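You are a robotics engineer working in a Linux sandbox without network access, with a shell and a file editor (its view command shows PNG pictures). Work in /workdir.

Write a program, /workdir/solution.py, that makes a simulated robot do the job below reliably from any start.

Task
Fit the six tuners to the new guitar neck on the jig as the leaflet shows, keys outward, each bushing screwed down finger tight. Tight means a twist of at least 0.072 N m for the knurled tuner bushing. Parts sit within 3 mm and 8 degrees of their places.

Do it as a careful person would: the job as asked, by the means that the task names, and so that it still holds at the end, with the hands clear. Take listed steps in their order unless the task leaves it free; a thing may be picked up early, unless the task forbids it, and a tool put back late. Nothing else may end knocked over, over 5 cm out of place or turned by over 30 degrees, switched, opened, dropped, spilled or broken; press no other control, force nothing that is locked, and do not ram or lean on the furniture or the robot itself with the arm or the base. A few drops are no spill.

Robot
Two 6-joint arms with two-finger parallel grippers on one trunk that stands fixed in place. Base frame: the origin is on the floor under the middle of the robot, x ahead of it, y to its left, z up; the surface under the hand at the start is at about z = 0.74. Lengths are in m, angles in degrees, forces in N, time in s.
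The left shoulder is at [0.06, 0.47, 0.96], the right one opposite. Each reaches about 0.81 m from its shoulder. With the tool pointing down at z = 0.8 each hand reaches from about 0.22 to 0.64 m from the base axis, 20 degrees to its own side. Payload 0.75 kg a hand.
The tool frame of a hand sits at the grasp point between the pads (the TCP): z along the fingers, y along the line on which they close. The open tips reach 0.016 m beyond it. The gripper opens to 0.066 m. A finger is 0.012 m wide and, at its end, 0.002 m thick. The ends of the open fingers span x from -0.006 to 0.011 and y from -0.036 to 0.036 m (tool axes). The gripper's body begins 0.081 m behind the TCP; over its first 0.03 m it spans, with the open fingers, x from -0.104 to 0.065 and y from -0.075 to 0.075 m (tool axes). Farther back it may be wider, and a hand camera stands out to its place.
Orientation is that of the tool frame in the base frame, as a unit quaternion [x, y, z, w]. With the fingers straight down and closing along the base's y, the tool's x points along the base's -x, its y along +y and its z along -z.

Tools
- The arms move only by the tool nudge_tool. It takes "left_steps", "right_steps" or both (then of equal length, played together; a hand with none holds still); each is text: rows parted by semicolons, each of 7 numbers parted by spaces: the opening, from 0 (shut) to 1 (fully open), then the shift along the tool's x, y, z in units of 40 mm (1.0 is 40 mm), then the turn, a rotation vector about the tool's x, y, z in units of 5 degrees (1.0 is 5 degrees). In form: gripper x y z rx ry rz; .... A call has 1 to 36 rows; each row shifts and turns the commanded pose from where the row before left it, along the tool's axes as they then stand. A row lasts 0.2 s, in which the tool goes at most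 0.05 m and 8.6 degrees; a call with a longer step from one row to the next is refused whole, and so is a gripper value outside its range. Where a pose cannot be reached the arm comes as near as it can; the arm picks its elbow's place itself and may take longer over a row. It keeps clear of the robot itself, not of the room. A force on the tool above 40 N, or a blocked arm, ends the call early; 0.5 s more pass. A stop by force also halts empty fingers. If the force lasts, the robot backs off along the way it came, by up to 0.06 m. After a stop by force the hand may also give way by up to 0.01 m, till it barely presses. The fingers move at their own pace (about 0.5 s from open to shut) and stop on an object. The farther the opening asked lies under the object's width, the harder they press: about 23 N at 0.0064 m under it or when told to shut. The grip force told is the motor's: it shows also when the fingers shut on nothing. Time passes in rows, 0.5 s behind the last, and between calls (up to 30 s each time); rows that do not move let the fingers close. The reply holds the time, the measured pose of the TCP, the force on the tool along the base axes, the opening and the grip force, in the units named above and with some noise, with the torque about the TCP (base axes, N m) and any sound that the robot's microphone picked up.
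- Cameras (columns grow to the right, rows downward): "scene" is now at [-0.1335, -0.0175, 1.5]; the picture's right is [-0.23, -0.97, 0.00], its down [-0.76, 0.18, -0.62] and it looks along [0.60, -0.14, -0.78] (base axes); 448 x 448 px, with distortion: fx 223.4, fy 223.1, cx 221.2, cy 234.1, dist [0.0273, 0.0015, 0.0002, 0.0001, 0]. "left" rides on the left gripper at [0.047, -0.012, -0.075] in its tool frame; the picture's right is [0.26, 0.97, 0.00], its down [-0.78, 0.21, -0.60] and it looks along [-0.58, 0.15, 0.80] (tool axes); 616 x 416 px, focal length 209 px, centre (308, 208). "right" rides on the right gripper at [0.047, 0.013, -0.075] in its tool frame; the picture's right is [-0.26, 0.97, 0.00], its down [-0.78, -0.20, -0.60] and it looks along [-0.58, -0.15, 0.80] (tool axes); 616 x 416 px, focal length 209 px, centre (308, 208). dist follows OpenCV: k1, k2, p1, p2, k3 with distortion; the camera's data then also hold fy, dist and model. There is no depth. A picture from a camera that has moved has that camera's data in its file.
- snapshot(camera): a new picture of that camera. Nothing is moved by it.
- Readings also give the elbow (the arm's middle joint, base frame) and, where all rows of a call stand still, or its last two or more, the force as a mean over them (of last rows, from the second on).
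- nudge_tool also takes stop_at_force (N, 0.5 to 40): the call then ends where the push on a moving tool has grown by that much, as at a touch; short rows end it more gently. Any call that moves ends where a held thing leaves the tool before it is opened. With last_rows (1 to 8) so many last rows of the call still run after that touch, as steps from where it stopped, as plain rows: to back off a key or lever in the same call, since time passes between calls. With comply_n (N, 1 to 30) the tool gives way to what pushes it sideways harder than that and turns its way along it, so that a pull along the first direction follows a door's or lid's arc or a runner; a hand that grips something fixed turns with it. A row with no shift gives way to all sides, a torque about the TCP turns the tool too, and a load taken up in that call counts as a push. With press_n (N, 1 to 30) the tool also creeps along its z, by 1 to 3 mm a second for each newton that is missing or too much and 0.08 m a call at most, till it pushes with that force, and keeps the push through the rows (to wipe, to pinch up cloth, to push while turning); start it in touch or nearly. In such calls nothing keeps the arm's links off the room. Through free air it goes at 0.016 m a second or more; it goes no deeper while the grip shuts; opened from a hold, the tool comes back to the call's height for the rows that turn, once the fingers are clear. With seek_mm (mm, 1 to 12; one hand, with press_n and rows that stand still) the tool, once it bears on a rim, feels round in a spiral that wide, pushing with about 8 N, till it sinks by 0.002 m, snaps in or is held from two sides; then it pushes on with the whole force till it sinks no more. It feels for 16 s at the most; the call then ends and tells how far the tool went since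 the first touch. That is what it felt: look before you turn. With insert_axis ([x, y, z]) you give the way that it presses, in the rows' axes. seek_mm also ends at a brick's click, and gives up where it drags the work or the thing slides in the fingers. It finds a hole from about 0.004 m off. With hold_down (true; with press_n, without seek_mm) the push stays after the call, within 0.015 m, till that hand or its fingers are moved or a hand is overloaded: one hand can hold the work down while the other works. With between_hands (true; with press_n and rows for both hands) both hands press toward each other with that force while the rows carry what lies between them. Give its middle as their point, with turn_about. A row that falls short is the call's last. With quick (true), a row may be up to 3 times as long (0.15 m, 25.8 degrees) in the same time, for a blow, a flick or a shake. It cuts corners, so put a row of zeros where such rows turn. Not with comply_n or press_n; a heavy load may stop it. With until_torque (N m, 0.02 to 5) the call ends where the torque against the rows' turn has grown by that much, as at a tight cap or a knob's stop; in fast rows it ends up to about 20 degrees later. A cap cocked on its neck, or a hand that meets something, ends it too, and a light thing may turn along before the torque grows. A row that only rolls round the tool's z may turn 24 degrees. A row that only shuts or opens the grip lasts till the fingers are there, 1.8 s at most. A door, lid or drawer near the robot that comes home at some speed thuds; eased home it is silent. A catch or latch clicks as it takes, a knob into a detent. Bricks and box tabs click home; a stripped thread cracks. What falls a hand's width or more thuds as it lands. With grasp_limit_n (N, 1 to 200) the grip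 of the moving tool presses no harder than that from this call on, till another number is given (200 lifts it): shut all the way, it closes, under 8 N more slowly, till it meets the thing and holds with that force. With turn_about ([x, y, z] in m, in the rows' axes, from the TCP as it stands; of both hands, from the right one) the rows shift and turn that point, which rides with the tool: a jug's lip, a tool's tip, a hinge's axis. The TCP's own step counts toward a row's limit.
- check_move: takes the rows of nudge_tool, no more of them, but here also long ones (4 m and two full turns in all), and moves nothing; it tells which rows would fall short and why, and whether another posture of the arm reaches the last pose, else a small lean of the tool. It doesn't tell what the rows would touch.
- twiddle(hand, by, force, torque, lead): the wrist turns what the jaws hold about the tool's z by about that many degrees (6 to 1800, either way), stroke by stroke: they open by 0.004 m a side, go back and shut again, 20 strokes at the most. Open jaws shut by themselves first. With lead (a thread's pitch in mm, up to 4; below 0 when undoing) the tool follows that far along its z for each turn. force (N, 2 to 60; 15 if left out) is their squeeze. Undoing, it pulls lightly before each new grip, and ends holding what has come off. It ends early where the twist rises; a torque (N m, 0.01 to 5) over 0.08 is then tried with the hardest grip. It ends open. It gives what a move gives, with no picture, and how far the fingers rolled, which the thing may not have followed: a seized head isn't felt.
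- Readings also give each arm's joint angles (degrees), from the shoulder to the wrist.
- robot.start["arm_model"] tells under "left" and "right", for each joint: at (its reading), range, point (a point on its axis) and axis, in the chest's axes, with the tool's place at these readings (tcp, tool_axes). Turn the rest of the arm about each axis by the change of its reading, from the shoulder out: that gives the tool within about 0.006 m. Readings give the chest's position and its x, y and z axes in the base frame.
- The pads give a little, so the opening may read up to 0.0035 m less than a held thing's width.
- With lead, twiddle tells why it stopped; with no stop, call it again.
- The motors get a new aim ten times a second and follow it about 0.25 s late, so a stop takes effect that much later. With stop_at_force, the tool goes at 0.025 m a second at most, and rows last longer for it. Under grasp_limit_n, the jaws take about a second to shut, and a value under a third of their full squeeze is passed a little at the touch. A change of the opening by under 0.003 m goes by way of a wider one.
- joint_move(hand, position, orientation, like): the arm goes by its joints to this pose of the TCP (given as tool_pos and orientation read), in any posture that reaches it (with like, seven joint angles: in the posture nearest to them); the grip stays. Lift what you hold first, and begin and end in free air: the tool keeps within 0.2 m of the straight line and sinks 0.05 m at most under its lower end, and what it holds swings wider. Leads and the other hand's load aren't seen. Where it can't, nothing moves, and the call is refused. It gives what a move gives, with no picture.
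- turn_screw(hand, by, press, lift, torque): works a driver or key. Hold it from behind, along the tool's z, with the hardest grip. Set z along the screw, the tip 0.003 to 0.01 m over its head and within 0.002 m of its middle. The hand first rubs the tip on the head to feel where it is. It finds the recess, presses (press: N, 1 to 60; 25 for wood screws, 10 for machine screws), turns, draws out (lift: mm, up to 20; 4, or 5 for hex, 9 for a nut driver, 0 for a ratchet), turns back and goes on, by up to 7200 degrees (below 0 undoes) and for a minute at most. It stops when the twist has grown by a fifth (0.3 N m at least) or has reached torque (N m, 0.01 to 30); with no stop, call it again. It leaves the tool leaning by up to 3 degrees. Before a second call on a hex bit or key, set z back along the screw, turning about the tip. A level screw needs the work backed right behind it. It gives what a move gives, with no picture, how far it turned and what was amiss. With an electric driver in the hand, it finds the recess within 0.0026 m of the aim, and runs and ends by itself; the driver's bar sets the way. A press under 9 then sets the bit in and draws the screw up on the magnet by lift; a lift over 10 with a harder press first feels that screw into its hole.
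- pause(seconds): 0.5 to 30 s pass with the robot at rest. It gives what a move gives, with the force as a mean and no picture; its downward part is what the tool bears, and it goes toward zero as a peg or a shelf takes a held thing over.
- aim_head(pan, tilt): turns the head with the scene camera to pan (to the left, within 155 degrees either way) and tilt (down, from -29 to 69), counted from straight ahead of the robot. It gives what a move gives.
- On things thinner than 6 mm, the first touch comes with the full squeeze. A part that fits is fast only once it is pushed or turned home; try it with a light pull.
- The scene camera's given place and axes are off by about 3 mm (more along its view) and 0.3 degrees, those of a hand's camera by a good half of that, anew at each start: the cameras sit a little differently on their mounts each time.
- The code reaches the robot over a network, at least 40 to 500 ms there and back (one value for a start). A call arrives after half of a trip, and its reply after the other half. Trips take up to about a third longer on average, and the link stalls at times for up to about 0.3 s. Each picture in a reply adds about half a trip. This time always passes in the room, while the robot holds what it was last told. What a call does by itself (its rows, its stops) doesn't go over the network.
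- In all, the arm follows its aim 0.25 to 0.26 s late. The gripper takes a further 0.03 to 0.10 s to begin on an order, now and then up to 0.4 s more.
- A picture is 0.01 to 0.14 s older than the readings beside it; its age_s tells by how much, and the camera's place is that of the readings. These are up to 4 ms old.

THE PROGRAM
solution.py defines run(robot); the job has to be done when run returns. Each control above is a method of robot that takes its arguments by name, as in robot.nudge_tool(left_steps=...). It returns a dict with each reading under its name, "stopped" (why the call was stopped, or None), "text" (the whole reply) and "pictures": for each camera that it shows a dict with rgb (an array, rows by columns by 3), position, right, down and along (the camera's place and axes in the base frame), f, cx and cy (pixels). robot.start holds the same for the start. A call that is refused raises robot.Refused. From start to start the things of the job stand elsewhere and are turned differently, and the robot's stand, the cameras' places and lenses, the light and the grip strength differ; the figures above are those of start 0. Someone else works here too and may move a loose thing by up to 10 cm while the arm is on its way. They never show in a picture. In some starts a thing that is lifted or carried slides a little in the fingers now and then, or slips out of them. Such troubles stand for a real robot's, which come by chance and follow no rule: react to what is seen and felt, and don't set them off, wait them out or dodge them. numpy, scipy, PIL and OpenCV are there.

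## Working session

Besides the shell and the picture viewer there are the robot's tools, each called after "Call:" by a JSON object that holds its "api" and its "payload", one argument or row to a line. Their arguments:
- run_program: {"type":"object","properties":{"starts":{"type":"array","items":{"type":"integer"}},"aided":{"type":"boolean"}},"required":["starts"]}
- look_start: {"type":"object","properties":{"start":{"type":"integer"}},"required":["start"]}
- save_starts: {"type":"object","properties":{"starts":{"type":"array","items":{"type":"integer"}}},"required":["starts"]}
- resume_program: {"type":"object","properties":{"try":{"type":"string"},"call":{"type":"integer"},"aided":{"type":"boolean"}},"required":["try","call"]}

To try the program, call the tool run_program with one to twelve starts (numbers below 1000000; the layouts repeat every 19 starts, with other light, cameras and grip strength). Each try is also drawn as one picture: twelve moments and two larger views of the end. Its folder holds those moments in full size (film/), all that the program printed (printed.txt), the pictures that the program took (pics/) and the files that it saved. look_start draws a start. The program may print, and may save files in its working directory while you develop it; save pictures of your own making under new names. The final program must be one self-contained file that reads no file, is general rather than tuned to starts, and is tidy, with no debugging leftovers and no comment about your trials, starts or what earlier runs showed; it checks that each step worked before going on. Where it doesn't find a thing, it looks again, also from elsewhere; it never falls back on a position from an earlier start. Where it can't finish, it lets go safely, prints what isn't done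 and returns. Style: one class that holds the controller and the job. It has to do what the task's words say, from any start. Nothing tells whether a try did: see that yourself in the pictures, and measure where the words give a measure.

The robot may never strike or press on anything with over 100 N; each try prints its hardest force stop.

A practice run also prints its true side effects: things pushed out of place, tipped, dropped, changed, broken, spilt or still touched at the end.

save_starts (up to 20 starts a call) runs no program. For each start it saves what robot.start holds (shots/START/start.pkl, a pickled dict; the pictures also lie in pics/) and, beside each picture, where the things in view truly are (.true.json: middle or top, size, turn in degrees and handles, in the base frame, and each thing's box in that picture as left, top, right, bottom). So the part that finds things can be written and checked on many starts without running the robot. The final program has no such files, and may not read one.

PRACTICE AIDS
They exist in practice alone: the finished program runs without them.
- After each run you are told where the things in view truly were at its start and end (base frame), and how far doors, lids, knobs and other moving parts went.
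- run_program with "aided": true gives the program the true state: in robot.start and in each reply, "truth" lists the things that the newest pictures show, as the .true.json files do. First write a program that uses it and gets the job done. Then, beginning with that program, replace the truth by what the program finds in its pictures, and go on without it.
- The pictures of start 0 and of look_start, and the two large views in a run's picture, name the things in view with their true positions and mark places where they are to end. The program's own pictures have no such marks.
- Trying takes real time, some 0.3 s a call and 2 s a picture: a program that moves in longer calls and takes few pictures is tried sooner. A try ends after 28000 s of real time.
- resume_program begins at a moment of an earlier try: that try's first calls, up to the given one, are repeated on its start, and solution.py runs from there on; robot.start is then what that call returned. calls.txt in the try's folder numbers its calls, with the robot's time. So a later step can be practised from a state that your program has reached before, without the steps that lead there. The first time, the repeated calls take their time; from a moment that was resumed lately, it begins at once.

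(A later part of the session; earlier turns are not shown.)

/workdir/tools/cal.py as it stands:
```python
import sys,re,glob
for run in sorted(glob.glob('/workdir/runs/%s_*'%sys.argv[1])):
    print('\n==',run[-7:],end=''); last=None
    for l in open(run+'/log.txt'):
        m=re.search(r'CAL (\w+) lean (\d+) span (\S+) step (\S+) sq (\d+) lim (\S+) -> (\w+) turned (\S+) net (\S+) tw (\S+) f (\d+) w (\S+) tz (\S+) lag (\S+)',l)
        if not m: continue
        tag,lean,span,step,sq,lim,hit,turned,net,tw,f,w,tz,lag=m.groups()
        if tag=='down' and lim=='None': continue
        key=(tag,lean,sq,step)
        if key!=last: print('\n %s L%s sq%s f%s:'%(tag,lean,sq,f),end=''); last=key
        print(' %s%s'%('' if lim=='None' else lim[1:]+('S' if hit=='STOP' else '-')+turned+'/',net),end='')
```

Call:
{"api": "run_program", "payload": {
  "starts": [83,70,80,82,99,111,91,93,69,64,108,113],
  "aided": true
}}

```text
start 83: the program ran to its end; ended at 680 s after 402 calls; force stops 0; side effects: none; picture: runs/027_start83/film.png
truly, at the start (base frame, m): machine head tuner middle [0.267, 0.084, 0.76], turned 22.0 degrees; machine head tuner middle [0.589, 0.028, 0.76], turned -69.0 degrees; machine head tuner middle [0.485, 0.063, 0.772], turned -133.0 degrees; machine head tuner middle [0.504, 0.266, 0.76], turned 75.0 degrees; machine head tuner middle [0.565, 0.237, 0.76], turned 92.0 degrees; machine head tuner middle [0.278, 0.258, 0.76], turned 3.0 degrees; new guitar neck middle [0.34, -0.323, 0.781], turned -93.0 degrees; knurled tuner bushing middle [0.539, 0.072, 0.76], turned -8.0 degrees; knurled tuner bushing middle [0.319, 0.029, 0.76], turned -15.0 degrees; knurled tuner bushing middle [0.416, 0.047, 0.76], turned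 56.0 degrees; knurled tuner bushing middle [0.317, 0.239, 0.747], turned -51.0 degrees; knurled tuner bushing middle [0.28, 0.194, 0.748], turned 53.0 degrees; knurled tuner bushing middle [0.407, 0.236, 0.747], turned 47.0 degrees; tuner jig middle [0.495, -0.325, 0.759], turned -90.0 degrees; neck board middle [0.339, -0.346, 0.756], turned -93.0 degrees; tuner leaflet middle [0.733, -0.257, 0.873], turned -105.0 degrees
truly, at the end (base frame, m): machine head tuner middle [0.528, -0.11, 0.781], turned -93.0 degrees; machine head tuner middle [0.589, 0.028, 0.76], turned -69.0 degrees; machine head tuner middle [0.453, -0.151, 0.781], turned 87.0 degrees; machine head tuner middle [0.504, 0.266, 0.76], turned 75.0 degrees; machine head tuner middle [0.565, 0.237, 0.76], turned 92.0 degrees; machine head tuner middle [0.278, 0.258, 0.76], turned 3.0 degrees; new guitar neck middle [0.493, -0.337, 0.781], turned -89.0 degrees; knurled tuner bushing middle [0.539, 0.072, 0.76], turned -8.0 degrees; knurled tuner bushing middle [0.467, -0.152, 0.786], turned 27.0 degrees; tuner jig middle [0.493, -0.324, 0.759], turned -89.0 degrees; neck board middle [0.339, -0.346, 0.756], turned -93.0 degrees; tuner leaflet middle [0.733, -0.257, 0.873], turned -105.0 degrees; tuner board middle [0.425, 0.115, 0.749], turned -90.0 degrees; red harness lead middle [0.749, 0.13, 0.742]; red mini plug middle [0.674, 0.218, 0.745], turned 90.0 degrees

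start 70: the program ran to its end; ended at 764 s after 429 calls; force stops 0; side effects: none; picture: runs/027_start70/film.png
truly, at the start (base frame, m): machine head tuner middle [0.393, 0.31, 0.76], turned 53.0 degrees; machine head tuner middle [0.314, 0.203, 0.764], turned 126.0 degrees; machine head tuner middle [0.633, 0.111, 0.764], turned -130.0 degrees; machine head tuner middle [0.475, 0.217, 0.772], turned -60.0 degrees; machine head tuner middle [0.515, 0.281, 0.76], turned 135.0 degrees; machine head tuner middle [0.611, 0.298, 0.751], turned 52.0 degrees; new guitar neck middle [0.38, -0.287, 0.781], turned -90.0 degrees; knurled tuner bushing middle [0.464, 0.172, 0.76], turned 35.0 degrees; knurled tuner bushing middle [0.313, 0.001, 0.748], turned -30.0 degrees; knurled tuner bushing middle [0.456, 0.026, 0.748], turned -33.0 degrees; knurled tuner bushing middle [0.533, 0.151, 0.76], turned -171.0 degrees; knurled tuner bushing middle [0.456, -0.053, 0.748], turned 159.0 degrees; knurled tuner bushing middle [0.309, 0.1, 0.747], turned -99.0 degrees; neck board middle [0.38, -0.31, 0.756], turned -90.0 degrees; tuner board middle [0.474, 0.166, 0.749], turned -88.0 degrees; tuner jig middle [0.545, -0.275, 0.759], turned -90.0 degrees
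truly, at the end (base frame, m): machine head tuner middle [0.507, -0.101, 0.781], turned 86.0 degrees; machine head tuner middle [0.582, -0.06, 0.781], turned -92.0 degrees; machine head tuner middle [0.633, 0.111, 0.764], turned -130.0 degrees; machine head tuner middle [0.475, 0.217, 0.772], turned -60.0 degrees; machine head tuner middle [0.515, 0.281, 0.76], turned 135.0 degrees; machine head tuner middle [0.611, 0.298, 0.751], turned 52.0 degrees; new guitar neck middle [0.545, -0.287, 0.781], turned -90.0 degrees; knurled tuner bushing middle [0.521, -0.102, 0.786], turned -64.0 degrees; knurled tuner bushing middle [0.456, -0.053, 0.748], turned 159.0 degrees; tuner jig middle [0.545, -0.275, 0.759], turned -90.0 degrees; tuner leaflet middle [0.754, -0.147, 0.873], turned -91.0 degrees; neck board middle [0.38, -0.31, 0.756], turned -90.0 degrees; tuner board middle [0.474, 0.166, 0.749], turned -88.0 degrees

start 80: the program ran to its end; ended at 821 s after 505 calls; force stops 0; side effects: none; picture: runs/027_start80/film.png
truly, at the start (base frame, m): machine head tuner middle [0.375, 0.309, 0.765], turned -153.0 degrees; machine head tuner middle [0.362, 0.134, 0.76], turned 164.0 degrees; machine head tuner middle [0.396, 0.208, 0.772], turned -32.0 degrees; machine head tuner middle [0.423, 0.331, 0.76], turned 178.0 degrees; machine head tuner middle [0.687, 0.232, 0.76], turned -78.0 degrees; machine head tuner middle [0.543, 0.212, 0.772], turned 61.0 degrees; new guitar neck middle [0.452, -0.282, 0.781], turned -88.0 degrees; knurled tuner bushing middle [0.634, 0.287, 0.76], turned 82.0 degrees; knurled tuner bushing middle [0.51, 0.116, 0.748], turned 180.0 degrees; knurled tuner bushing middle [0.453, 0.237, 0.76], turned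 32.0 degrees; knurled tuner bushing middle [0.428, 0.111, 0.748], turned 43.0 degrees; knurled tuner bushing middle [0.541, 0.287, 0.76], turned 72.0 degrees; knurled tuner bushing middle [0.668, 0.331, 0.748], turned -35.0 degrees; tuner board middle [0.525, 0.215, 0.749], turned -90.0 degrees; neck board middle [0.452, -0.305, 0.756], turned -88.0 degrees; tuner jig middle [0.595, -0.225, 0.759], turned -90.0 degrees
truly, at the end (base frame, m): machine head tuner middle [0.375, 0.309, 0.765], turned -153.0 degrees; machine head tuner middle [0.55, -0.052, 0.781], turned 88.0 degrees; machine head tuner middle [0.624, -0.01, 0.781], turned -90.0 degrees; machine head tuner middle [0.423, 0.331, 0.76], turned 178.0 degrees; machine head tuner middle [0.687, 0.232, 0.76], turned -78.0 degrees; machine head tuner middle [0.543, 0.212, 0.772], turned 61.0 degrees; new guitar neck middle [0.59, -0.238, 0.781], turned -89.0 degrees; knurled tuner bushing middle [0.564, -0.053, 0.786], turned 51.0 degrees; knurled tuner bushing middle [0.611, -0.01, 0.786], turned -11.0 degrees; tuner jig middle [0.591, -0.225, 0.759], turned -89.0 degrees; tuner leaflet middle [0.82, -0.095, 0.873], turned -101.0 degrees; tuner board middle [0.525, 0.215, 0.749], turned -90.0 degrees; neck board middle [0.452, -0.305, 0.756], turned -88.0 degrees; red mini plug middle [0.774, 0.212, 0.745], turned 90.0 degrees; red mini plug middle [0.774, 0.248, 0.745], turned 90.0 degrees; red mini plug middle [0.774, 0.282, 0.745], turned 90.0 degrees

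start 82: the program ran to its end; ended at 815 s after 470 calls; force stops 0; side effects: none; picture: runs/027_start82/film.png
truly, at the start (base frame, m): machine head tuner middle [0.374, 0.324, 0.76], turned 166.0 degrees; machine head tuner middle [0.468, 0.16, 0.772], turned -30.0 degrees; machine head tuner middle [0.658, 0.132, 0.772], turned -159.0 degrees; machine head tuner middle [0.659, 0.325, 0.76], turned -96.0 degrees; machine head tuner middle [0.648, 0.188, 0.772], turned 78.0 degrees; machine head tuner middle [0.44, 0.327, 0.76], turned 89.0 degrees; new guitar neck middle [0.428, -0.266, 0.781], turned -83.0 degrees; knurled tuner bushing middle [0.625, 0.246, 0.76], turned 78.0 degrees; knurled tuner bushing middle [0.532, 0.296, 0.76], turned -159.0 degrees; knurled tuner bushing middle [0.573, 0.239, 0.76], turned -60.0 degrees; knurled tuner bushing middle [0.484, 0.363, 0.748], turned 63.0 degrees; knurled tuner bushing middle [0.355, 0.238, 0.748], turned 2.0 degrees; knurled tuner bushing middle [0.359, 0.273, 0.747], turned -19.0 degrees; tuner board middle [0.525, 0.215, 0.749], turned -90.0 degrees; neck board middle [0.431, -0.288, 0.756], turned -83.0 degrees; tuner jig middle [0.595, -0.225, 0.759], turned -90.0 degrees
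truly, at the end (base frame, m): machine head tuner middle [0.374, 0.324, 0.76], turned 166.0 degrees; machine head tuner middle [0.628, -0.01, 0.781], turned -90.0 degrees; machine head tuner middle [0.658, 0.132, 0.772], turned -159.0 degrees; machine head tuner middle [0.659, 0.325, 0.76], turned -96.0 degrees; machine head tuner middle [0.553, -0.052, 0.781], turned 87.0 degrees; machine head tuner middle [0.44, 0.327, 0.76], turned 89.0 degrees; new guitar neck middle [0.592, -0.238, 0.781], turned -90.0 degrees; knurled tuner bushing middle [0.567, -0.052, 0.786], turned 59.0 degrees; knurled tuner bushing middle [0.614, -0.01, 0.786], turned 76.0 degrees; tuner jig middle [0.593, -0.225, 0.759], turned -89.0 degrees; tuner leaflet middle [0.839, -0.073, 0.873], turned -96.0 degrees; tuner board middle [0.525, 0.215, 0.749], turned -90.0 degrees; neck board middle [0.431, -0.288, 0.756], turned -83.0 degrees; red mini plug middle [0.774, 0.212, 0.745], turned 90.0 degrees; red mini plug middle [0.774, 0.248, 0.745], turned 90.0 degrees; red mini plug middle [0.774, 0.282, 0.745], turned 90.0 degrees

start 99: the program ran to its end; ended at 962 s after 566 calls; force stops 0; side effects: none; picture: runs/027_start99/film.png
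truly, at the start (base frame, m): machine head tuner middle [0.375, 0.309, 0.765], turned -153.0 degrees; machine head tuner middle [0.362, 0.134, 0.76], turned 164.0 degrees; machine head tuner middle [0.396, 0.208, 0.772], turned -32.0 degrees; machine head tuner middle [0.423, 0.331, 0.76], turned 178.0 degrees; machine head tuner middle [0.687, 0.232, 0.76], turned -78.0 degrees; machine head tuner middle [0.543, 0.212, 0.772], turned 61.0 degrees; new guitar neck middle [0.452, -0.282, 0.781], turned -88.0 degrees; knurled tuner bushing middle [0.634, 0.287, 0.76], turned 82.0 degrees; knurled tuner bushing middle [0.51, 0.116, 0.748], turned 180.0 degrees; knurled tuner bushing middle [0.453, 0.237, 0.76], turned 32.0 degrees; knurled tuner bushing middle [0.428, 0.111, 0.748], turned 43.0 degrees; knurled tuner bushing middle [0.541, 0.287, 0.76], turned 72.0 degrees; knurled tuner bushing middle [0.668, 0.331, 0.748], turned -35.0 degrees; tuner board middle [0.525, 0.215, 0.749], turned -90.0 degrees
truly, at the end (base frame, m): machine head tuner middle [0.375, 0.309, 0.765], turned -153.0 degrees; machine head tuner middle [0.555, -0.051, 0.781], turned 86.0 degrees; machine head tuner middle [0.63, -0.01, 0.781], turned -90.0 degrees; machine head tuner middle [0.423, 0.331, 0.76], turned 178.0 degrees; machine head tuner middle [0.687, 0.232, 0.76], turned -78.0 degrees; machine head tuner middle [0.543, 0.212, 0.772], turned 61.0 degrees; new guitar neck middle [0.593, -0.238, 0.781], turned -90.0 degrees; knurled tuner bushing middle [0.569, -0.052, 0.786], turned 62.0 degrees; knurled tuner bushing middle [0.616, -0.01, 0.786], turned -14.0 degrees; tuner jig middle [0.594, -0.225, 0.759], turned -90.0 degrees; tuner leaflet middle [0.82, -0.095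, 0.873], turned -101.0 degrees; tuner board middle [0.525, 0.215, 0.749], turned -90.0 degrees; neck board middle [0.452, -0.305, 0.756], turned -88.0 degrees; red mini plug middle [0.774, 0.212, 0.745], turned 90.0 degrees; red mini plug middle [0.774, 0.248, 0.745], turned 90.0 degrees; red mini plug middle [0.774, 0.282, 0.745], turned 90.0 degrees

start 111: the program ran to its end; ended at 916 s after 510 calls; force stops 0; side effects: none; picture: runs/027_start111/film.png
truly, at the start (base frame, m): machine head tuner middle [0.509, 0.216, 0.772], turned 173.0 degrees; machine head tuner middle [0.616, 0.261, 0.772], turned 171.0 degrees; machine head tuner middle [0.546, 0.36, 0.76], turned -64.0 degrees; machine head tuner middle [0.371, 0.164, 0.751], turned 152.0 degrees; machine head tuner middle [0.468, 0.354, 0.76], turned -174.0 degrees; machine head tuner middle [0.662, 0.186, 0.772], turned -67.0 degrees; new guitar neck middle [0.427, -0.251, 0.781], turned -90.0 degrees; knurled tuner bushing middle [0.439, 0.323, 0.747], turned 79.0 degrees; knurled tuner bushing middle [0.502, -0.082, 0.748], turned -150.0 degrees; knurled tuner bushing middle [0.512, 0.057, 0.748], turned 162.0 degrees; knurled tuner bushing middle [0.355, 0.033, 0.748], turned -43.0 degrees; knurled tuner bushing middle [0.582, 0.314, 0.748], turned -27.0 degrees; knurled tuner bushing middle [0.656, 0.257, 0.76], turned -95.0 degrees; neck board middle [0.427, -0.274, 0.756], turned -90.0 degrees; tuner jig middle [0.595, -0.225, 0.759], turned -90.0 degrees; tuner board middle [0.55, 0.209, 0.749], turned -86.0 degrees
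truly, at the end (base frame, m): machine head tuner middle [0.557, -0.051, 0.781], turned 86.0 degrees; machine head tuner middle [0.616, 0.261, 0.772], turned 171.0 degrees; machine head tuner middle [0.546, 0.36, 0.76], turned -64.0 degrees; machine head tuner middle [0.369, 0.083, 0.751], turned 153.0 degrees; machine head tuner middle [0.632, -0.01, 0.781], turned -91.0 degrees; machine head tuner middle [0.662, 0.186, 0.772], turned -67.0 degrees; new guitar neck middle [0.594, -0.238, 0.781], turned -90.0 degrees; knurled tuner bushing middle [0.57, -0.052, 0.786], turned 104.0 degrees; knurled tuner bushing middle [0.618, -0.01, 0.786], turned -47.0 degrees; tuner jig middle [0.595, -0.225, 0.759], turned -90.0 degrees; tuner board middle [0.55, 0.209, 0.749], turned -86.0 degrees; neck board middle [0.427, -0.274, 0.756], turned -90.0 degrees; tuner leaflet middle [0.83, -0.16, 0.873], turned -89.0 degrees; red mini plug middle [0.774, 0.212, 0.745], turned 90.0 degrees; red mini plug middle [0.774, 0.248, 0.745], turned 90.0 degrees; red mini plug middle [0.774, 0.282, 0.745], turned 90.0 degrees

start 91: the program ran to its end; ended at 778 s after 432 calls; force stops 0; side effects: none; picture: runs/027_start91/film.png
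truly, at the start (base frame, m): machine head tuner middle [0.42, 0.294, 0.747], turned -72.0 degrees; machine head tuner middle [0.634, 0.102, 0.76], turned 13.0 degrees; machine head tuner middle [0.347, 0.2, 0.772], turned -24.0 degrees; machine head tuner middle [0.557, 0.187, 0.772], turned 96.0 degrees; machine head tuner middle [0.639, 0.178, 0.76], turned -103.0 degrees; machine head tuner middle [0.537, 0.056, 0.763], turned 87.0 degrees; new guitar neck middle [0.393, -0.353, 0.781], turned -93.0 degrees; knurled tuner bushing middle [0.467, 0.266, 0.747], turned -179.0 degrees; knurled tuner bushing middle [0.375, 0.078, 0.76], turned -141.0 degrees; knurled tuner bushing middle [0.41, 0.061, 0.748], turned 55.0 degrees; knurled tuner bushing middle [0.31, 0.082, 0.748], turned 16.0 degrees; tuner jig middle [0.545, -0.275, 0.759], turned -90.0 degrees; neck board middle [0.392, -0.375, 0.756], turned -93.0 degrees; tuner board middle [0.475, 0.165, 0.749], turned -90.0 degrees
truly, at the end (base frame, m): machine head tuner middle [0.42, 0.294, 0.747], turned -72.0 degrees; machine head tuner middle [0.634, 0.102, 0.76], turned 13.0 degrees; machine head tuner middle [0.581, -0.06, 0.781], turned -92.0 degrees; machine head tuner middle [0.557, 0.187, 0.772], turned 96.0 degrees; machine head tuner middle [0.639, 0.178, 0.76], turned -103.0 degrees; machine head tuner middle [0.507, -0.101, 0.781], turned 88.0 degrees; new guitar neck middle [0.544, -0.287, 0.781], turned -90.0 degrees; knurled tuner bushing middle [0.52, -0.101, 0.786], turned 151.0 degrees; knurled tuner bushing middle [0.638, 0.249, 0.748], turned -156.0 degrees; tuner jig middle [0.545, -0.274, 0.759], turned -90.0 degrees; tuner leaflet middle [0.773, -0.189, 0.873], turned -94.0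 degrees; tuner board middle [0.475, 0.165, 0.749], turned -90.0 degrees; neck board middle [0.392, -0.375, 0.756], turned -93.0 degrees

start 93: the program ran to its end; ended at 778 s after 458 calls; force stops 0; side effects: none; picture: runs/027_start93/film.png
truly, at the start (base frame, m): machine head tuner middle [0.302, 0.17, 0.76], turned -20.0 degrees; machine head tuner middle [0.304, 0.232, 0.751], turned 59.0 degrees; machine head tuner middle [0.643, 0.171, 0.76], turned 154.0 degrees; machine head tuner middle [0.454, 0.314, 0.766], turned 134.0 degrees; machine head tuner middle [0.528, 0.313, 0.766], turned -128.0 degrees; machine head tuner middle [0.357, 0.353, 0.76], turned -168.0 degrees; new guitar neck middle [0.412, -0.304, 0.781], turned -89.0 degrees; knurled tuner bushing middle [0.301, 0.058, 0.748], turned -135.0 degrees; knurled tuner bushing middle [0.46, 0.203, 0.76], turned -52.0 degrees; knurled tuner bushing middle [0.45, 0.127, 0.76], turned -90.0 degrees; knurled tuner bushing middle [0.593, 0.114, 0.748], turned 107.0 degrees; knurled tuner bushing middle [0.549, 0.169, 0.76], turned 119.0 degrees; knurled tuner bushing middle [0.483, 0.111, 0.748], turned 180.0 degrees; tuner board middle [0.475, 0.215, 0.749], turned -90.0 degrees; neck board middle [0.412, -0.326, 0.756], turned -89.0 degrees; tuner jig middle [0.545, -0.225, 0.759], turned -90.0 degrees
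truly, at the end (base frame, m): machine head tuner middle [0.581, -0.011, 0.781], turned -91.0 degrees; machine head tuner middle [0.304, 0.232, 0.751], turned 59.0 degrees; machine head tuner middle [0.506, -0.052, 0.781], turned 88.0 degrees; machine head tuner middle [0.454, 0.314, 0.766], turned 134.0 degrees; machine head tuner middle [0.528, 0.313, 0.766], turned -128.0 degrees; machine head tuner middle [0.357, 0.353, 0.76], turned -168.0 degrees; new guitar neck middle [0.544, -0.238, 0.781], turned -90.0 degrees; knurled tuner bushing middle [0.567, -0.01, 0.786], turned -174.0 degrees; knurled tuner bushing middle [0.519, -0.052, 0.786], turned 49.0 degrees; tuner jig middle [0.544, -0.225, 0.759], turned -90.0 degrees; tuner leaflet middle [0.776, -0.15, 0.873], turned -89.0 degrees; tuner board middle [0.475, 0.215, 0.749], turned -90.0 degrees; neck board middle [0.412, -0.326, 0.756], turned -89.0 degrees

start 69: the program ran to its end; ended at 2246 s after 989 calls; force stops 0; side effects: none; picture: runs/027_start69/film.png
truly, at the start (base frame, m): machine head tuner middle [0.461, 0.264, 0.772], turned 93.0 degrees; machine head tuner middle [0.325, 0.404, 0.76], turned -50.0 degrees; machine head tuner middle [0.476, 0.341, 0.772], turned -73.0 degrees; machine head tuner middle [0.641, 0.331, 0.76], turned -124.0 degrees; machine head tuner middle [0.34, 0.196, 0.772], turned 42.0 degrees; machine head tuner middle [0.545, 0.294, 0.772], turned 118.0 degrees; new guitar neck middle [0.386, -0.186, 0.781], turned -91.0 degrees; knurled tuner bushing middle [0.513, 0.224, 0.76], turned -102.0 degrees; knurled tuner bushing middle [0.606, 0.378, 0.748], turned 156.0 degrees; knurled tuner bushing middle [0.462, -0.011, 0.748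], turned -81.0 degrees; knurled tuner bushing middle [0.348, 0.383, 0.747], turned -104.0 degrees; knurled tuner bushing middle [0.405, 0.392, 0.748], turned 117.0 degrees; knurled tuner bushing middle [0.296, -0.016, 0.748], turned 7.0 degrees; tuner board middle [0.475, 0.265, 0.749], turned -90.0 degrees; neck board middle [0.385, -0.208, 0.756], turned -91.0 degrees; tuner jig middle [0.545, -0.175, 0.759], turned -90.0 degrees
truly, at the end (base frame, m): machine head tuner middle [0.461, 0.264, 0.772], turned 93.0 degrees; machine head tuner middle [0.325, 0.404, 0.76], turned -50.0 degrees; machine head tuner middle [0.476, 0.341, 0.772], turned -73.0 degrees; machine head tuner middle [0.582, 0.039, 0.781], turned -92.0 degrees; machine head tuner middle [0.34, 0.196, 0.772], turned 42.0 degrees; machine head tuner middle [0.507, -0.003, 0.781], turned 89.0 degrees; new guitar neck middle [0.546, -0.188, 0.781], turned -90.0 degrees; knurled tuner bushing middle [0.521, -0.003, 0.786], turned -116.0 degrees; knurled tuner bushing middle [0.569, 0.039, 0.786], turned 145.0 degrees; tuner jig middle [0.545, -0.176, 0.759], turned -90.0 degrees; tuner leaflet middle [0.746, -0.028, 0.873], turned -95.0 degrees; neck board middle [0.385, -0.208, 0.756], turned -91.0 degrees; tuner board middle [0.475, 0.265, 0.749], turned -90.0 degrees; red mini plug middle [0.724, 0.262, 0.745], turned 90.0 degrees

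start 64: the program ran to its end; ended at 563 s after 446 calls; force stops 4, the hardest at 46 N; side effects: none; picture: runs/027_start64/film.png
truly, at the start (base frame, m): machine head tuner middle [0.267, 0.084, 0.76], turned 22.0 degrees; machine head tuner middle [0.589, 0.028, 0.76], turned -69.0 degrees; machine head tuner middle [0.485, 0.063, 0.772], turned -133.0 degrees; machine head tuner middle [0.504, 0.266, 0.76], turned 76.0 degrees; machine head tuner middle [0.565, 0.237, 0.76], turned 92.0 degrees; machine head tuner middle [0.278, 0.258, 0.76], turned 3.0 degrees; new guitar neck middle [0.34, -0.323, 0.781], turned -93.0 degrees; knurled tuner bushing middle [0.539, 0.072, 0.76], turned -8.0 degrees; knurled tuner bushing middle [0.319, 0.029, 0.76], turned -15.0 degrees; knurled tuner bushing middle [0.416, 0.047, 0.76], turned 56.0 degrees; knurled tuner bushing middle [0.317, 0.24, 0.747], turned -51.0 degrees; knurled tuner bushing middle [0.28, 0.194, 0.748], turned 53.0 degrees; knurled tuner bushing middle [0.407, 0.236, 0.747], turned 47.0 degrees; neck board middle [0.339, -0.346, 0.756], turned -93.0 degrees; tuner board middle [0.425, 0.115, 0.749], turned -90.0 degrees; tuner jig middle [0.495, -0.325, 0.759], turned -90.0 degrees
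truly, at the end (base frame, m): machine head tuner middle [0.532, -0.11, 0.781], turned -90.0 degrees; machine head tuner middle [0.589, 0.028, 0.76], turned -69.0 degrees; machine head tuner middle [0.51, -0.293, 0.772], turned 35.0 degrees; machine head tuner middle [0.457, -0.152, 0.781], turned 90.0 degrees; machine head tuner middle [0.565, 0.237, 0.76], turned 92.0 degrees; machine head tuner middle [0.338, 0.316, 0.76], turned 26.0 degrees; new guitar neck middle [0.339, -0.323, 0.781], turned -93.0 degrees; neck board middle [0.339, -0.346, 0.756], turned -93.0 degrees; tuner jig middle [0.495, -0.325, 0.759], turned -90.0 degrees; blue mini plug middle [0.674, -0.552, 0.745], turned 90.0 degrees; blue mini plug middle [0.674, -0.588, 0.745], turned 90.0 degrees; yellow scrap tray middle [0.565, -0.732, 0.753], turned -90.0 degrees; tuner leaflet middle [0.733, -0.257, 0.873], turned -105.0 degrees; tuner board middle [0.425, 0.115, 0.749], turned -90.0 degrees; blue harness lead middle [0.749, -0.569, 0.742]
Mishap: the tuner does not sit in the fingers as it should.
Mishap: the neck does not go down.
Mishap: the neck does not go down.
y", line 2420, in run
    try: experiment(d)
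         ~~~~~~~~~~^^^
  File "solution.py", line 2477, in experiment
    until(d,lambda:d.neck_laid,lambda:d.uncover_pockets if d.pockets_covered() else d.lay_neck)
    ~~~~~^^^^^^^^^^^^^^^^^^^^^^^^^^^^^^^^^^^^^^^^^^^^^^^^^^^^^^^^^^^^^^^^^^^^^^^^^^^^^^^^^^^^^^
  File "solution.py", line 2430, in until
    assert done()
           ~~~~^^
AssertionError

start 108: the program ran to its end; ended at 838 s after 432 calls; force stops 0; side effects: none; picture: runs/027_start108/film.png
truly, at the start (base frame, m): machine head tuner middle [0.393, 0.31, 0.76], turned 53.0 degrees; machine head tuner middle [0.314, 0.203, 0.764], turned 126.0 degrees; machine head tuner middle [0.633, 0.111, 0.764], turned -130.0 degrees; machine head tuner middle [0.475, 0.217, 0.772], turned -60.0 degrees; machine head tuner middle [0.515, 0.281, 0.76], turned 135.0 degrees; machine head tuner middle [0.611, 0.297, 0.751], turned 52.0 degrees; new guitar neck middle [0.38, -0.287, 0.781], turned -90.0 degrees; knurled tuner bushing middle [0.464, 0.172, 0.76], turned 35.0 degrees; knurled tuner bushing middle [0.313, 0.001, 0.748], turned -30.0 degrees; knurled tuner bushing middle [0.456, 0.026, 0.748], turned -33.0 degrees; knurled tuner bushing middle [0.533, 0.151, 0.76], turned -171.0 degrees; knurled tuner bushing middle [0.456, -0.053, 0.748], turned 159.0 degrees; knurled tuner bushing middle [0.309, 0.1, 0.747], turned -99.0 degrees; tuner board middle [0.474, 0.166, 0.749], turned -88.0 degrees; neck board middle [0.38, -0.31, 0.756], turned -90.0 degrees; tuner jig middle [0.545, -0.275, 0.759], turned -90.0 degrees
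truly, at the end (base frame, m): machine head tuner middle [0.506, -0.101, 0.781], turned 86.0 degrees; machine head tuner middle [0.581, -0.061, 0.781], turned -93.0 degrees; machine head tuner middle [0.633, 0.111, 0.764], turned -130.0 degrees; machine head tuner middle [0.475, 0.217, 0.772], turned -60.0 degrees; machine head tuner middle [0.515, 0.281, 0.76], turned 135.0 degrees; machine head tuner middle [0.611, 0.297, 0.751], turned 52.0 degrees; new guitar neck middle [0.545, -0.287, 0.781], turned -90.0 degrees; knurled tuner bushing middle [0.52, -0.102, 0.786], turned 159.0 degrees; tuner jig middle [0.544, -0.275, 0.759], turned -90.0 degrees; tuner leaflet middle [0.754, -0.147, 0.873], turned -91.0 degrees; neck board middle [0.38, -0.31, 0.756], turned -90.0 degrees; tuner board middle [0.474, 0.166, 0.749], turned -88.0 degrees

start 113: the program ran to its end; ended at 722 s after 431 calls; force stops 0; side effects: none; picture: runs/027_start113/film.png
truly, at the start (base frame, m): machine head tuner middle [0.648, 0.225, 0.76], turned -42.0 degrees; machine head tuner middle [0.394, 0.45, 0.76], turned -173.0 degrees; machine head tuner middle [0.309, 0.159, 0.76], turned 177.0 degrees; machine head tuner middle [0.516, 0.41, 0.768], turned -173.0 degrees; machine head tuner middle [0.463, 0.464, 0.76], turned 21.0 degrees; machine head tuner middle [0.604, 0.392, 0.772], turned 158.0 degrees; new guitar neck middle [0.41, -0.121, 0.781], turned -89.0 degrees; knurled tuner bushing middle [0.394, 0.27, 0.76], turned 4.0 degrees; knurled tuner bushing middle [0.424, 0.241, 0.76], turned 29.0 degrees; knurled tuner bushing middle [0.335, 0.432, 0.748], turned -65.0 degrees; knurled tuner bushing middle [0.331, 0.223, 0.748], turned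 -119.0 degrees; knurled tuner bushing middle [0.408, 0.397, 0.76], turned 88.0 degrees; knurled tuner bushing middle [0.319, 0.347, 0.748], turned 54.0 degrees; neck board middle [0.411, -0.144, 0.756], turned -89.0 degrees; tuner board middle [0.475, 0.315, 0.749], turned -90.0 degrees; tuner jig middle [0.545, -0.125, 0.759], turned -90.0 degrees
truly, at the end (base frame, m): machine head tuner middle [0.648, 0.225, 0.76], turned -42.0 degrees; machine head tuner middle [0.394, 0.45, 0.76], turned -173.0 degrees; machine head tuner middle [0.309, 0.159, 0.76], turned 177.0 degrees; machine head tuner middle [0.516, 0.41, 0.768], turned -173.0 degrees; machine head tuner middle [0.582, 0.088, 0.781], turned -93.0 degrees; machine head tuner middle [0.507, 0.048, 0.781], turned 86.0 degrees; new guitar neck middle [0.545, -0.138, 0.781], turned -90.0 degrees; knurled tuner bushing middle [0.52, 0.047, 0.786], turned -90.0 degrees; knurled tuner bushing middle [0.568, 0.089, 0.786], turned -52.0 degrees; tuner jig middle [0.545, -0.126, 0.759], turned -90.0 degrees; neck board middle [0.411, -0.144, 0.756], turned -89.0 degrees; tuner leaflet middle [0.757, -0.045, 0.873], turned -82.0 degrees; tuner board middle [0.475, 0.315, 0.749], turned -90.0 degrees; yellow scrap tray middle [0.615, -0.532, 0.753], turned -90.0 degrees
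```

```bash
cd /workdir; ls; ls runs 2>/dev/null | tail -30; python tools/cal.py 027
```

```text
cache
dev
pics
runs
shots
solution.py
src
start0
tools
025_start103
025_start104
025_start105
025_start106
025_start108
025_start110
025_start111
025_start113
025_start96
025_start97
025_start99
026_start64
026_start67
026_start69
026_start70
026_start80
026_start83
026_start91
027_start108
027_start111
027_start113
027_start64
027_start69
027_start70
027_start80
027_start82
027_start83
027_start91
027_start93
027_start99

== tart108
 r63_42 L37 sq24 f21: 11 13 14 16
 r63_42 L37 sq30 f33: 24 24
 r63_42 L37 sq200 f33: 25 25 26 25
 r63_42 L22 sq24 f20: 8 11 12 13
 r63_42 L22 sq30 f33: 22 22
 r63_42 L22 sq200 f33: 23 23 24 24
== tart111
 r42_42 L48 sq24 f20: 14 14 14 15
 r42_42 L48 sq30 f33: 22 23
 r42_42 L48 sq200 f33: 23 23 24 28
 r63_35 L37 sq24 f20: 10 11 13 14 16 19
 r63_35 L37 sq30 f33: 28 29 29
 r63_35 L37 sq200 f34: 45 45 46 46 46 46
== tart113
 r63_35 L37 sq24 f20: 12 13 19 21 21 22
 r63_35 L37 sq30 f33: 25 25 26
 r63_35 L37 sq200 f33: 32 31 31 32 32 32
 r63_35 L37 sq24 f20: 15 25 26 27 27 29
 r63_35 L37 sq30 f33: 31 31 31
 r63_35 L37 sq200 f32: 31 32 32 32 32 39
== start64
== start69
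 r63_35 L37 sq24 f24: 9 13 21 21 22 23
 r63_35 L37 sq30 f24: 23 23 23
 r63_35 L37 sq200 f24: 24 24 24 24 24 25
 r63_35 L37 sq24 f24: 8 10 14 23 23 23
 r63_35 L37 sq30 f24: 27 27 27
 r63_35 L37 sq200 f24: 28 28 29 29 29 29
== start70
 r63_42 L43 sq24 f20: 10 11 11 12
 r63_42 L43 sq30 f20: 19 20
 r63_42 L43 sq200 f20: 20 21 21 22
 r63_42 L22 sq24 f20: 8 12 12 13
 r63_42 L22 sq30 f20: 12 13
 r63_42 L22 sq200 f20: 13 16 16 16
== start80
 r35_35 L48 sq24 f18: 12 15 15 16 16 17
 r35_35 L48 sq30 f33: 19 18 19
 r35_35 L48 sq200 f33: 26 25 25 25 26 26
 r63_42 L37 sq24 f21: 7 11 17 17
 r63_42 L37 sq30 f33: 31 31
 r63_42 L37 sq200 f33: 31 32 37 37
== start82
 r42_42 L48 sq24 f20: 6 16 16 17
 r42_42 L48 sq30 f33: 20 28
 r42_42 L48 sq200 f33: 29 30 31 31
 r63_42 L37 sq24 f19: 9 14 19 19
 r63_42 L37 sq30 f33: 23 24
 r63_42 L37 sq200 f33: 24 24 25 25
== start83
 r63_35 L22 sq24 f19: 5 8 9 12 12 12
 r63_35 L22 sq30 f33: 19 19 20
 r63_35 L22 sq200 f33: 32 32 32 32 32 32
 r63_35 L0 sq24 f18: 4 9 10 14 14 15
 r63_35 L0 sq30 f33: 19 19 19
 r63_35 L0 sq200 f33: 20 20 20 21 21 21
== start91
 r63_35 L37 sq24 f20: 8 11 13 23 23 22
 r63_35 L37 sq30 f33: 39 40 42
 r63_35 L37 sq200 f33: 42 42 43 43 43 44
 r63_35 L22 sq24 f21: 12 15 18 19 20 21
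 r63_35 L22 sq30 f32: 23 23 24
 r63_35 L22 sq200 f33: 24 33 34 41 40 40
== start93
 r63_35 L43 sq24 f23: 4 10 12 15 15 15
 r63_35 L43 sq30 f23: 15 26 26
 r63_35 L43 sq200 f24: 26 26 27 27 27 29
 r63_35 L30 sq24 f24: 14 15 15 15 23 23
 r63_35 L30 sq30 f23: 24 24 24
 r63_35 L30 sq200 f23: 25 25 25 25 25 25
== start99
 r28_28 L48 sq24 f19: 2 12 13 16
 r28_28 L48 sq30 f33: 21 23
 r28_28 L48 sq200 f33: 23 23 24 30
 r63_35 L37 sq24 f22: 6 10 14 21 21 21
 r63_35 L37 sq30 f33: 23 23 23
 r63_35 L37 sq200 f33: 24 24 24 25 24 24
```

```bash
cd /workdir; cat dev/x17.py; cat tools/cal.py; cat tools/lg.sh
```

```text
import re
def until(d,done,step):
    for _ in range(4):
        if done(): return
        d.attempt(d.free_hands if any(a.held for a in d.arms.values()) else step())
    assert done()
def make_arc(lean,headings):
    aside = np.full(len(headings), np.sign(lean) * np.interp(abs(lean) / DEG, (0, 22, 48), (0, 1, 4.2)))
    depth = (2.4 - (5 - abs(aside)) * abs(np.sin(lean))) / np.cos(lean)
    return pinch("bushing", headings, lean, aside, depth)
def arc_at(d,part,lean,steps=6):
    terrain, seat, choices = d.terrain(part), d.seat_pose("bushing", part.seat), []
    headings = np.arange(0, -540, -ARC_STEP / DEG) * DEG; arc=make_arc(lean*DEG,headings)
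    for hand in HANDS:
        costs = d.burden(hand, seat @ arc, PINCH_WIDTH["bushing"] + GRIP_MARGIN, terrain)
        worst = np.lib.stride_tricks.sliding_window_view(costs, steps + 1).max(1)
        choices.append((worst.min(), hand, headings[worst.argmin()]-steps*ARC_STEP/2))
    return min(choices,key=FIRST)
class Bench:
    def __init__(s,d,part): s.d=d; s.part=part; s.total=0; s.yaw=None; s.t0=None
    def read(s):
        d=s.d; b=d.true_part('bushing',s.pose[:3,3]); t=d.true_part('tuner',d.seat_pose('tuner',s.part.seat)[:3,3])
        if s.yaw is not None: s.total+=(s.yaw-b['yaw']+170)%360-170
        s.yaw=b['yaw']
        if t and distance(t['centre'][:2],np.array(b['centre'][:2]))<.02:
            if s.t0 is None: s.t0=t['yaw']
            s.tw=s.t0-t['yaw']
        return s.total-getattr(s,'tw',0)-1080
    def go(s,lean):
        d=s.d; cost,s.hand,s.mid=arc_at(d,s.part,lean); s.lean=lean; d.note('LEAN',lean,cost,s.hand)
        if not np.isfinite(cost): return False
        d.travel(s.hand, shifted(d.place_of(s.part) @ make_arc(lean*DEG,np.array([s.mid]))[0], 25 * MM * UP), FULL_OPENING); s.see(); return True
    def see(s):
        d=s.d; s.pose=frame(d.place_of(s.part)[:3,:3],d.check_seat(s.part,d.look(s.hand))[:3,3]); s.read(); s.seen=min(s.total,1080)
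    def leave(s):
        d=s.d; d.grip(s.hand, PINCH_WIDTH["bushing"] + GRIP_MARGIN); d.rise(s.hand, 25 * MM); d.jostle(.3*MM)
    def stroke(s,tag,span,step,squeeze,limit=None,arc=None):
        d,hand=s.d,s.hand; n=max(int(round(abs(span)/step)),1)
        if arc is None: arc=make_arc(s.lean*DEG,s.mid+np.linspace(span/2,-span/2,n+1)*DEG)
        tools=shifted(s.pose,-(min(s.total,1080)-s.seen)/360*MM*UP)@arc
        nearest = np.argmin([np.linalg.norm(step_to(d.tool(hand), tool)[3:]) for tool in tools])
        back = [d.readings_for(hand, tool) for tool in shifted(tools[nearest:0:-max(int(7/step),1)], 7 * MM * UP)]
        d.arrive(hand, tools[0], back, opening=PINCH_WIDTH["bushing"] + GRIP_MARGIN)
        before = d.tool(hand); t0=d.t; o=dict(until_torque=limit) if limit else {}
        d.follow(hand, [d.readings_for(hand, tool) for tool in shifted(tools[1:], -1.5 * MM * UP)], opening=0, grasp_limit_n=squeeze, **o)
        r=d.reply; net=s.read(); hit=bool(r['stopped'])
        d.note('CAL %s lean %d span %d step %.1f sq %d lim %s -> %s turned %.0f net %.0f tw %s f %.0f w %.1f tz %.2f lag %.2f at %s'%(tag,s.lean,span,step,squeeze,limit,'STOP' if hit else 'free',-step_to(before,d.tool(hand))[5]/DEG,net,getattr(s,'tw',None),r[hand+'_finger_force'],r[hand+'_width']/MM,-d.tool(hand)[:3,2]@r[hand+'_ft_torque'],(d.arms[hand].aim-d.joints(hand))[5]/DEG,d.true_part('bushing',s.pose[:3,3])['centre'][:2]))
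        return hit,net
def experiment(d):
    start=int(re.search(r'start(\d+)',d.folder).group(1))
    until(d,lambda:d.oriented,lambda:d.get_bearings)
    for seat in (1,5): until(d,lambda:seat in d.fitted('tuner'),lambda:partial(d.fit_one,'tuner',seat))
    until(d,lambda:d.neck_laid,lambda:d.uncover_pockets if d.pockets_covered() else d.lay_neck)
    for n,seat in enumerate((1,5)):
        until(d,lambda:seat in d.fitted('bushing'),lambda:partial(d.fit_one,'bushing',seat))
        part=d.fitted('bushing')[seat]; b=Bench(d,part)
        b.hand,arc=d.stroke_arc(part); b.lean=round(180-tilt(arc[0])/DEG)
        d.travel(b.hand, shifted(d.place_of(part) @ arc[len(arc) // 2], 25 * MM * UP), FULL_OPENING); b.see()
        for k in range(45):
            steps=min(int((1080-b.total)/7),len(arc)-1)
            if steps<3: break
            b.stroke('down',7*steps,7,24,None,central(arc,steps))
            if k%8==7: b.leave(); b.see()
        span=central(arc,9); steps=5 if len(span)>8 and start%2 else min(6,len(span)-1)
        firsts=np.linspace(0,len(span)-1-steps,3 if steps==5 else 2).astype(int)
        for sq,count in ((24,len(firsts)*2),(30,len(firsts)),(200,len(firsts)*2)):
            b.leave(); b.see()
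            for k in range(count): b.stroke('r%d_%d'%(7*(len(span)-1),7*steps),7*steps,7,sq,None,span[firsts[k%len(firsts)]:][:steps+1])
        b.leave(); part.tight=True
import sys,re,glob
for run in sorted(glob.glob('/workdir/runs/%s_*'%sys.argv[1])):
    print('\n==',run[-7:],end=''); last=None
    for l in open(run+'/log.txt'):
        m=re.search(r'CAL (\w+) lean (\d+) span (\S+) step (\S+) sq (\d+) lim (\S+) -> (\w+) turned (\S+) net (\S+) tw (\S+) f (\d+) w (\S+) tz (\S+) lag (\S+)',l)
        if not m: continue
        tag,lean,span,step,sq,lim,hit,turned,net,tw,f,w,tz,lag=m.groups()
        if tag=='down' and lim=='None': continue
        key=(tag,lean,sq,step)
        if key!=last: print('\n %s L%s sq%s f%s:'%(tag,lean,sq,f),end=''); last=key
        print(' %s%s'%('' if lim=='None' else lim[1:]+('S' if hit=='STOP' else '-')+turned+'/',net),end='')
#!/bin/bash
# lg.sh run from to [extra grep -v]
awk -v a=$2 -v b=$3 '$1>=a && $1<=b' /workdir/runs/$1/log.txt | grep -v "arrive\|look \|park\| grip \|rest_part\|^ \[\|forget\|no way\| release\| sink ${4:+\|$4}" | sed 's/  */ /g' | cut -c1-170
```

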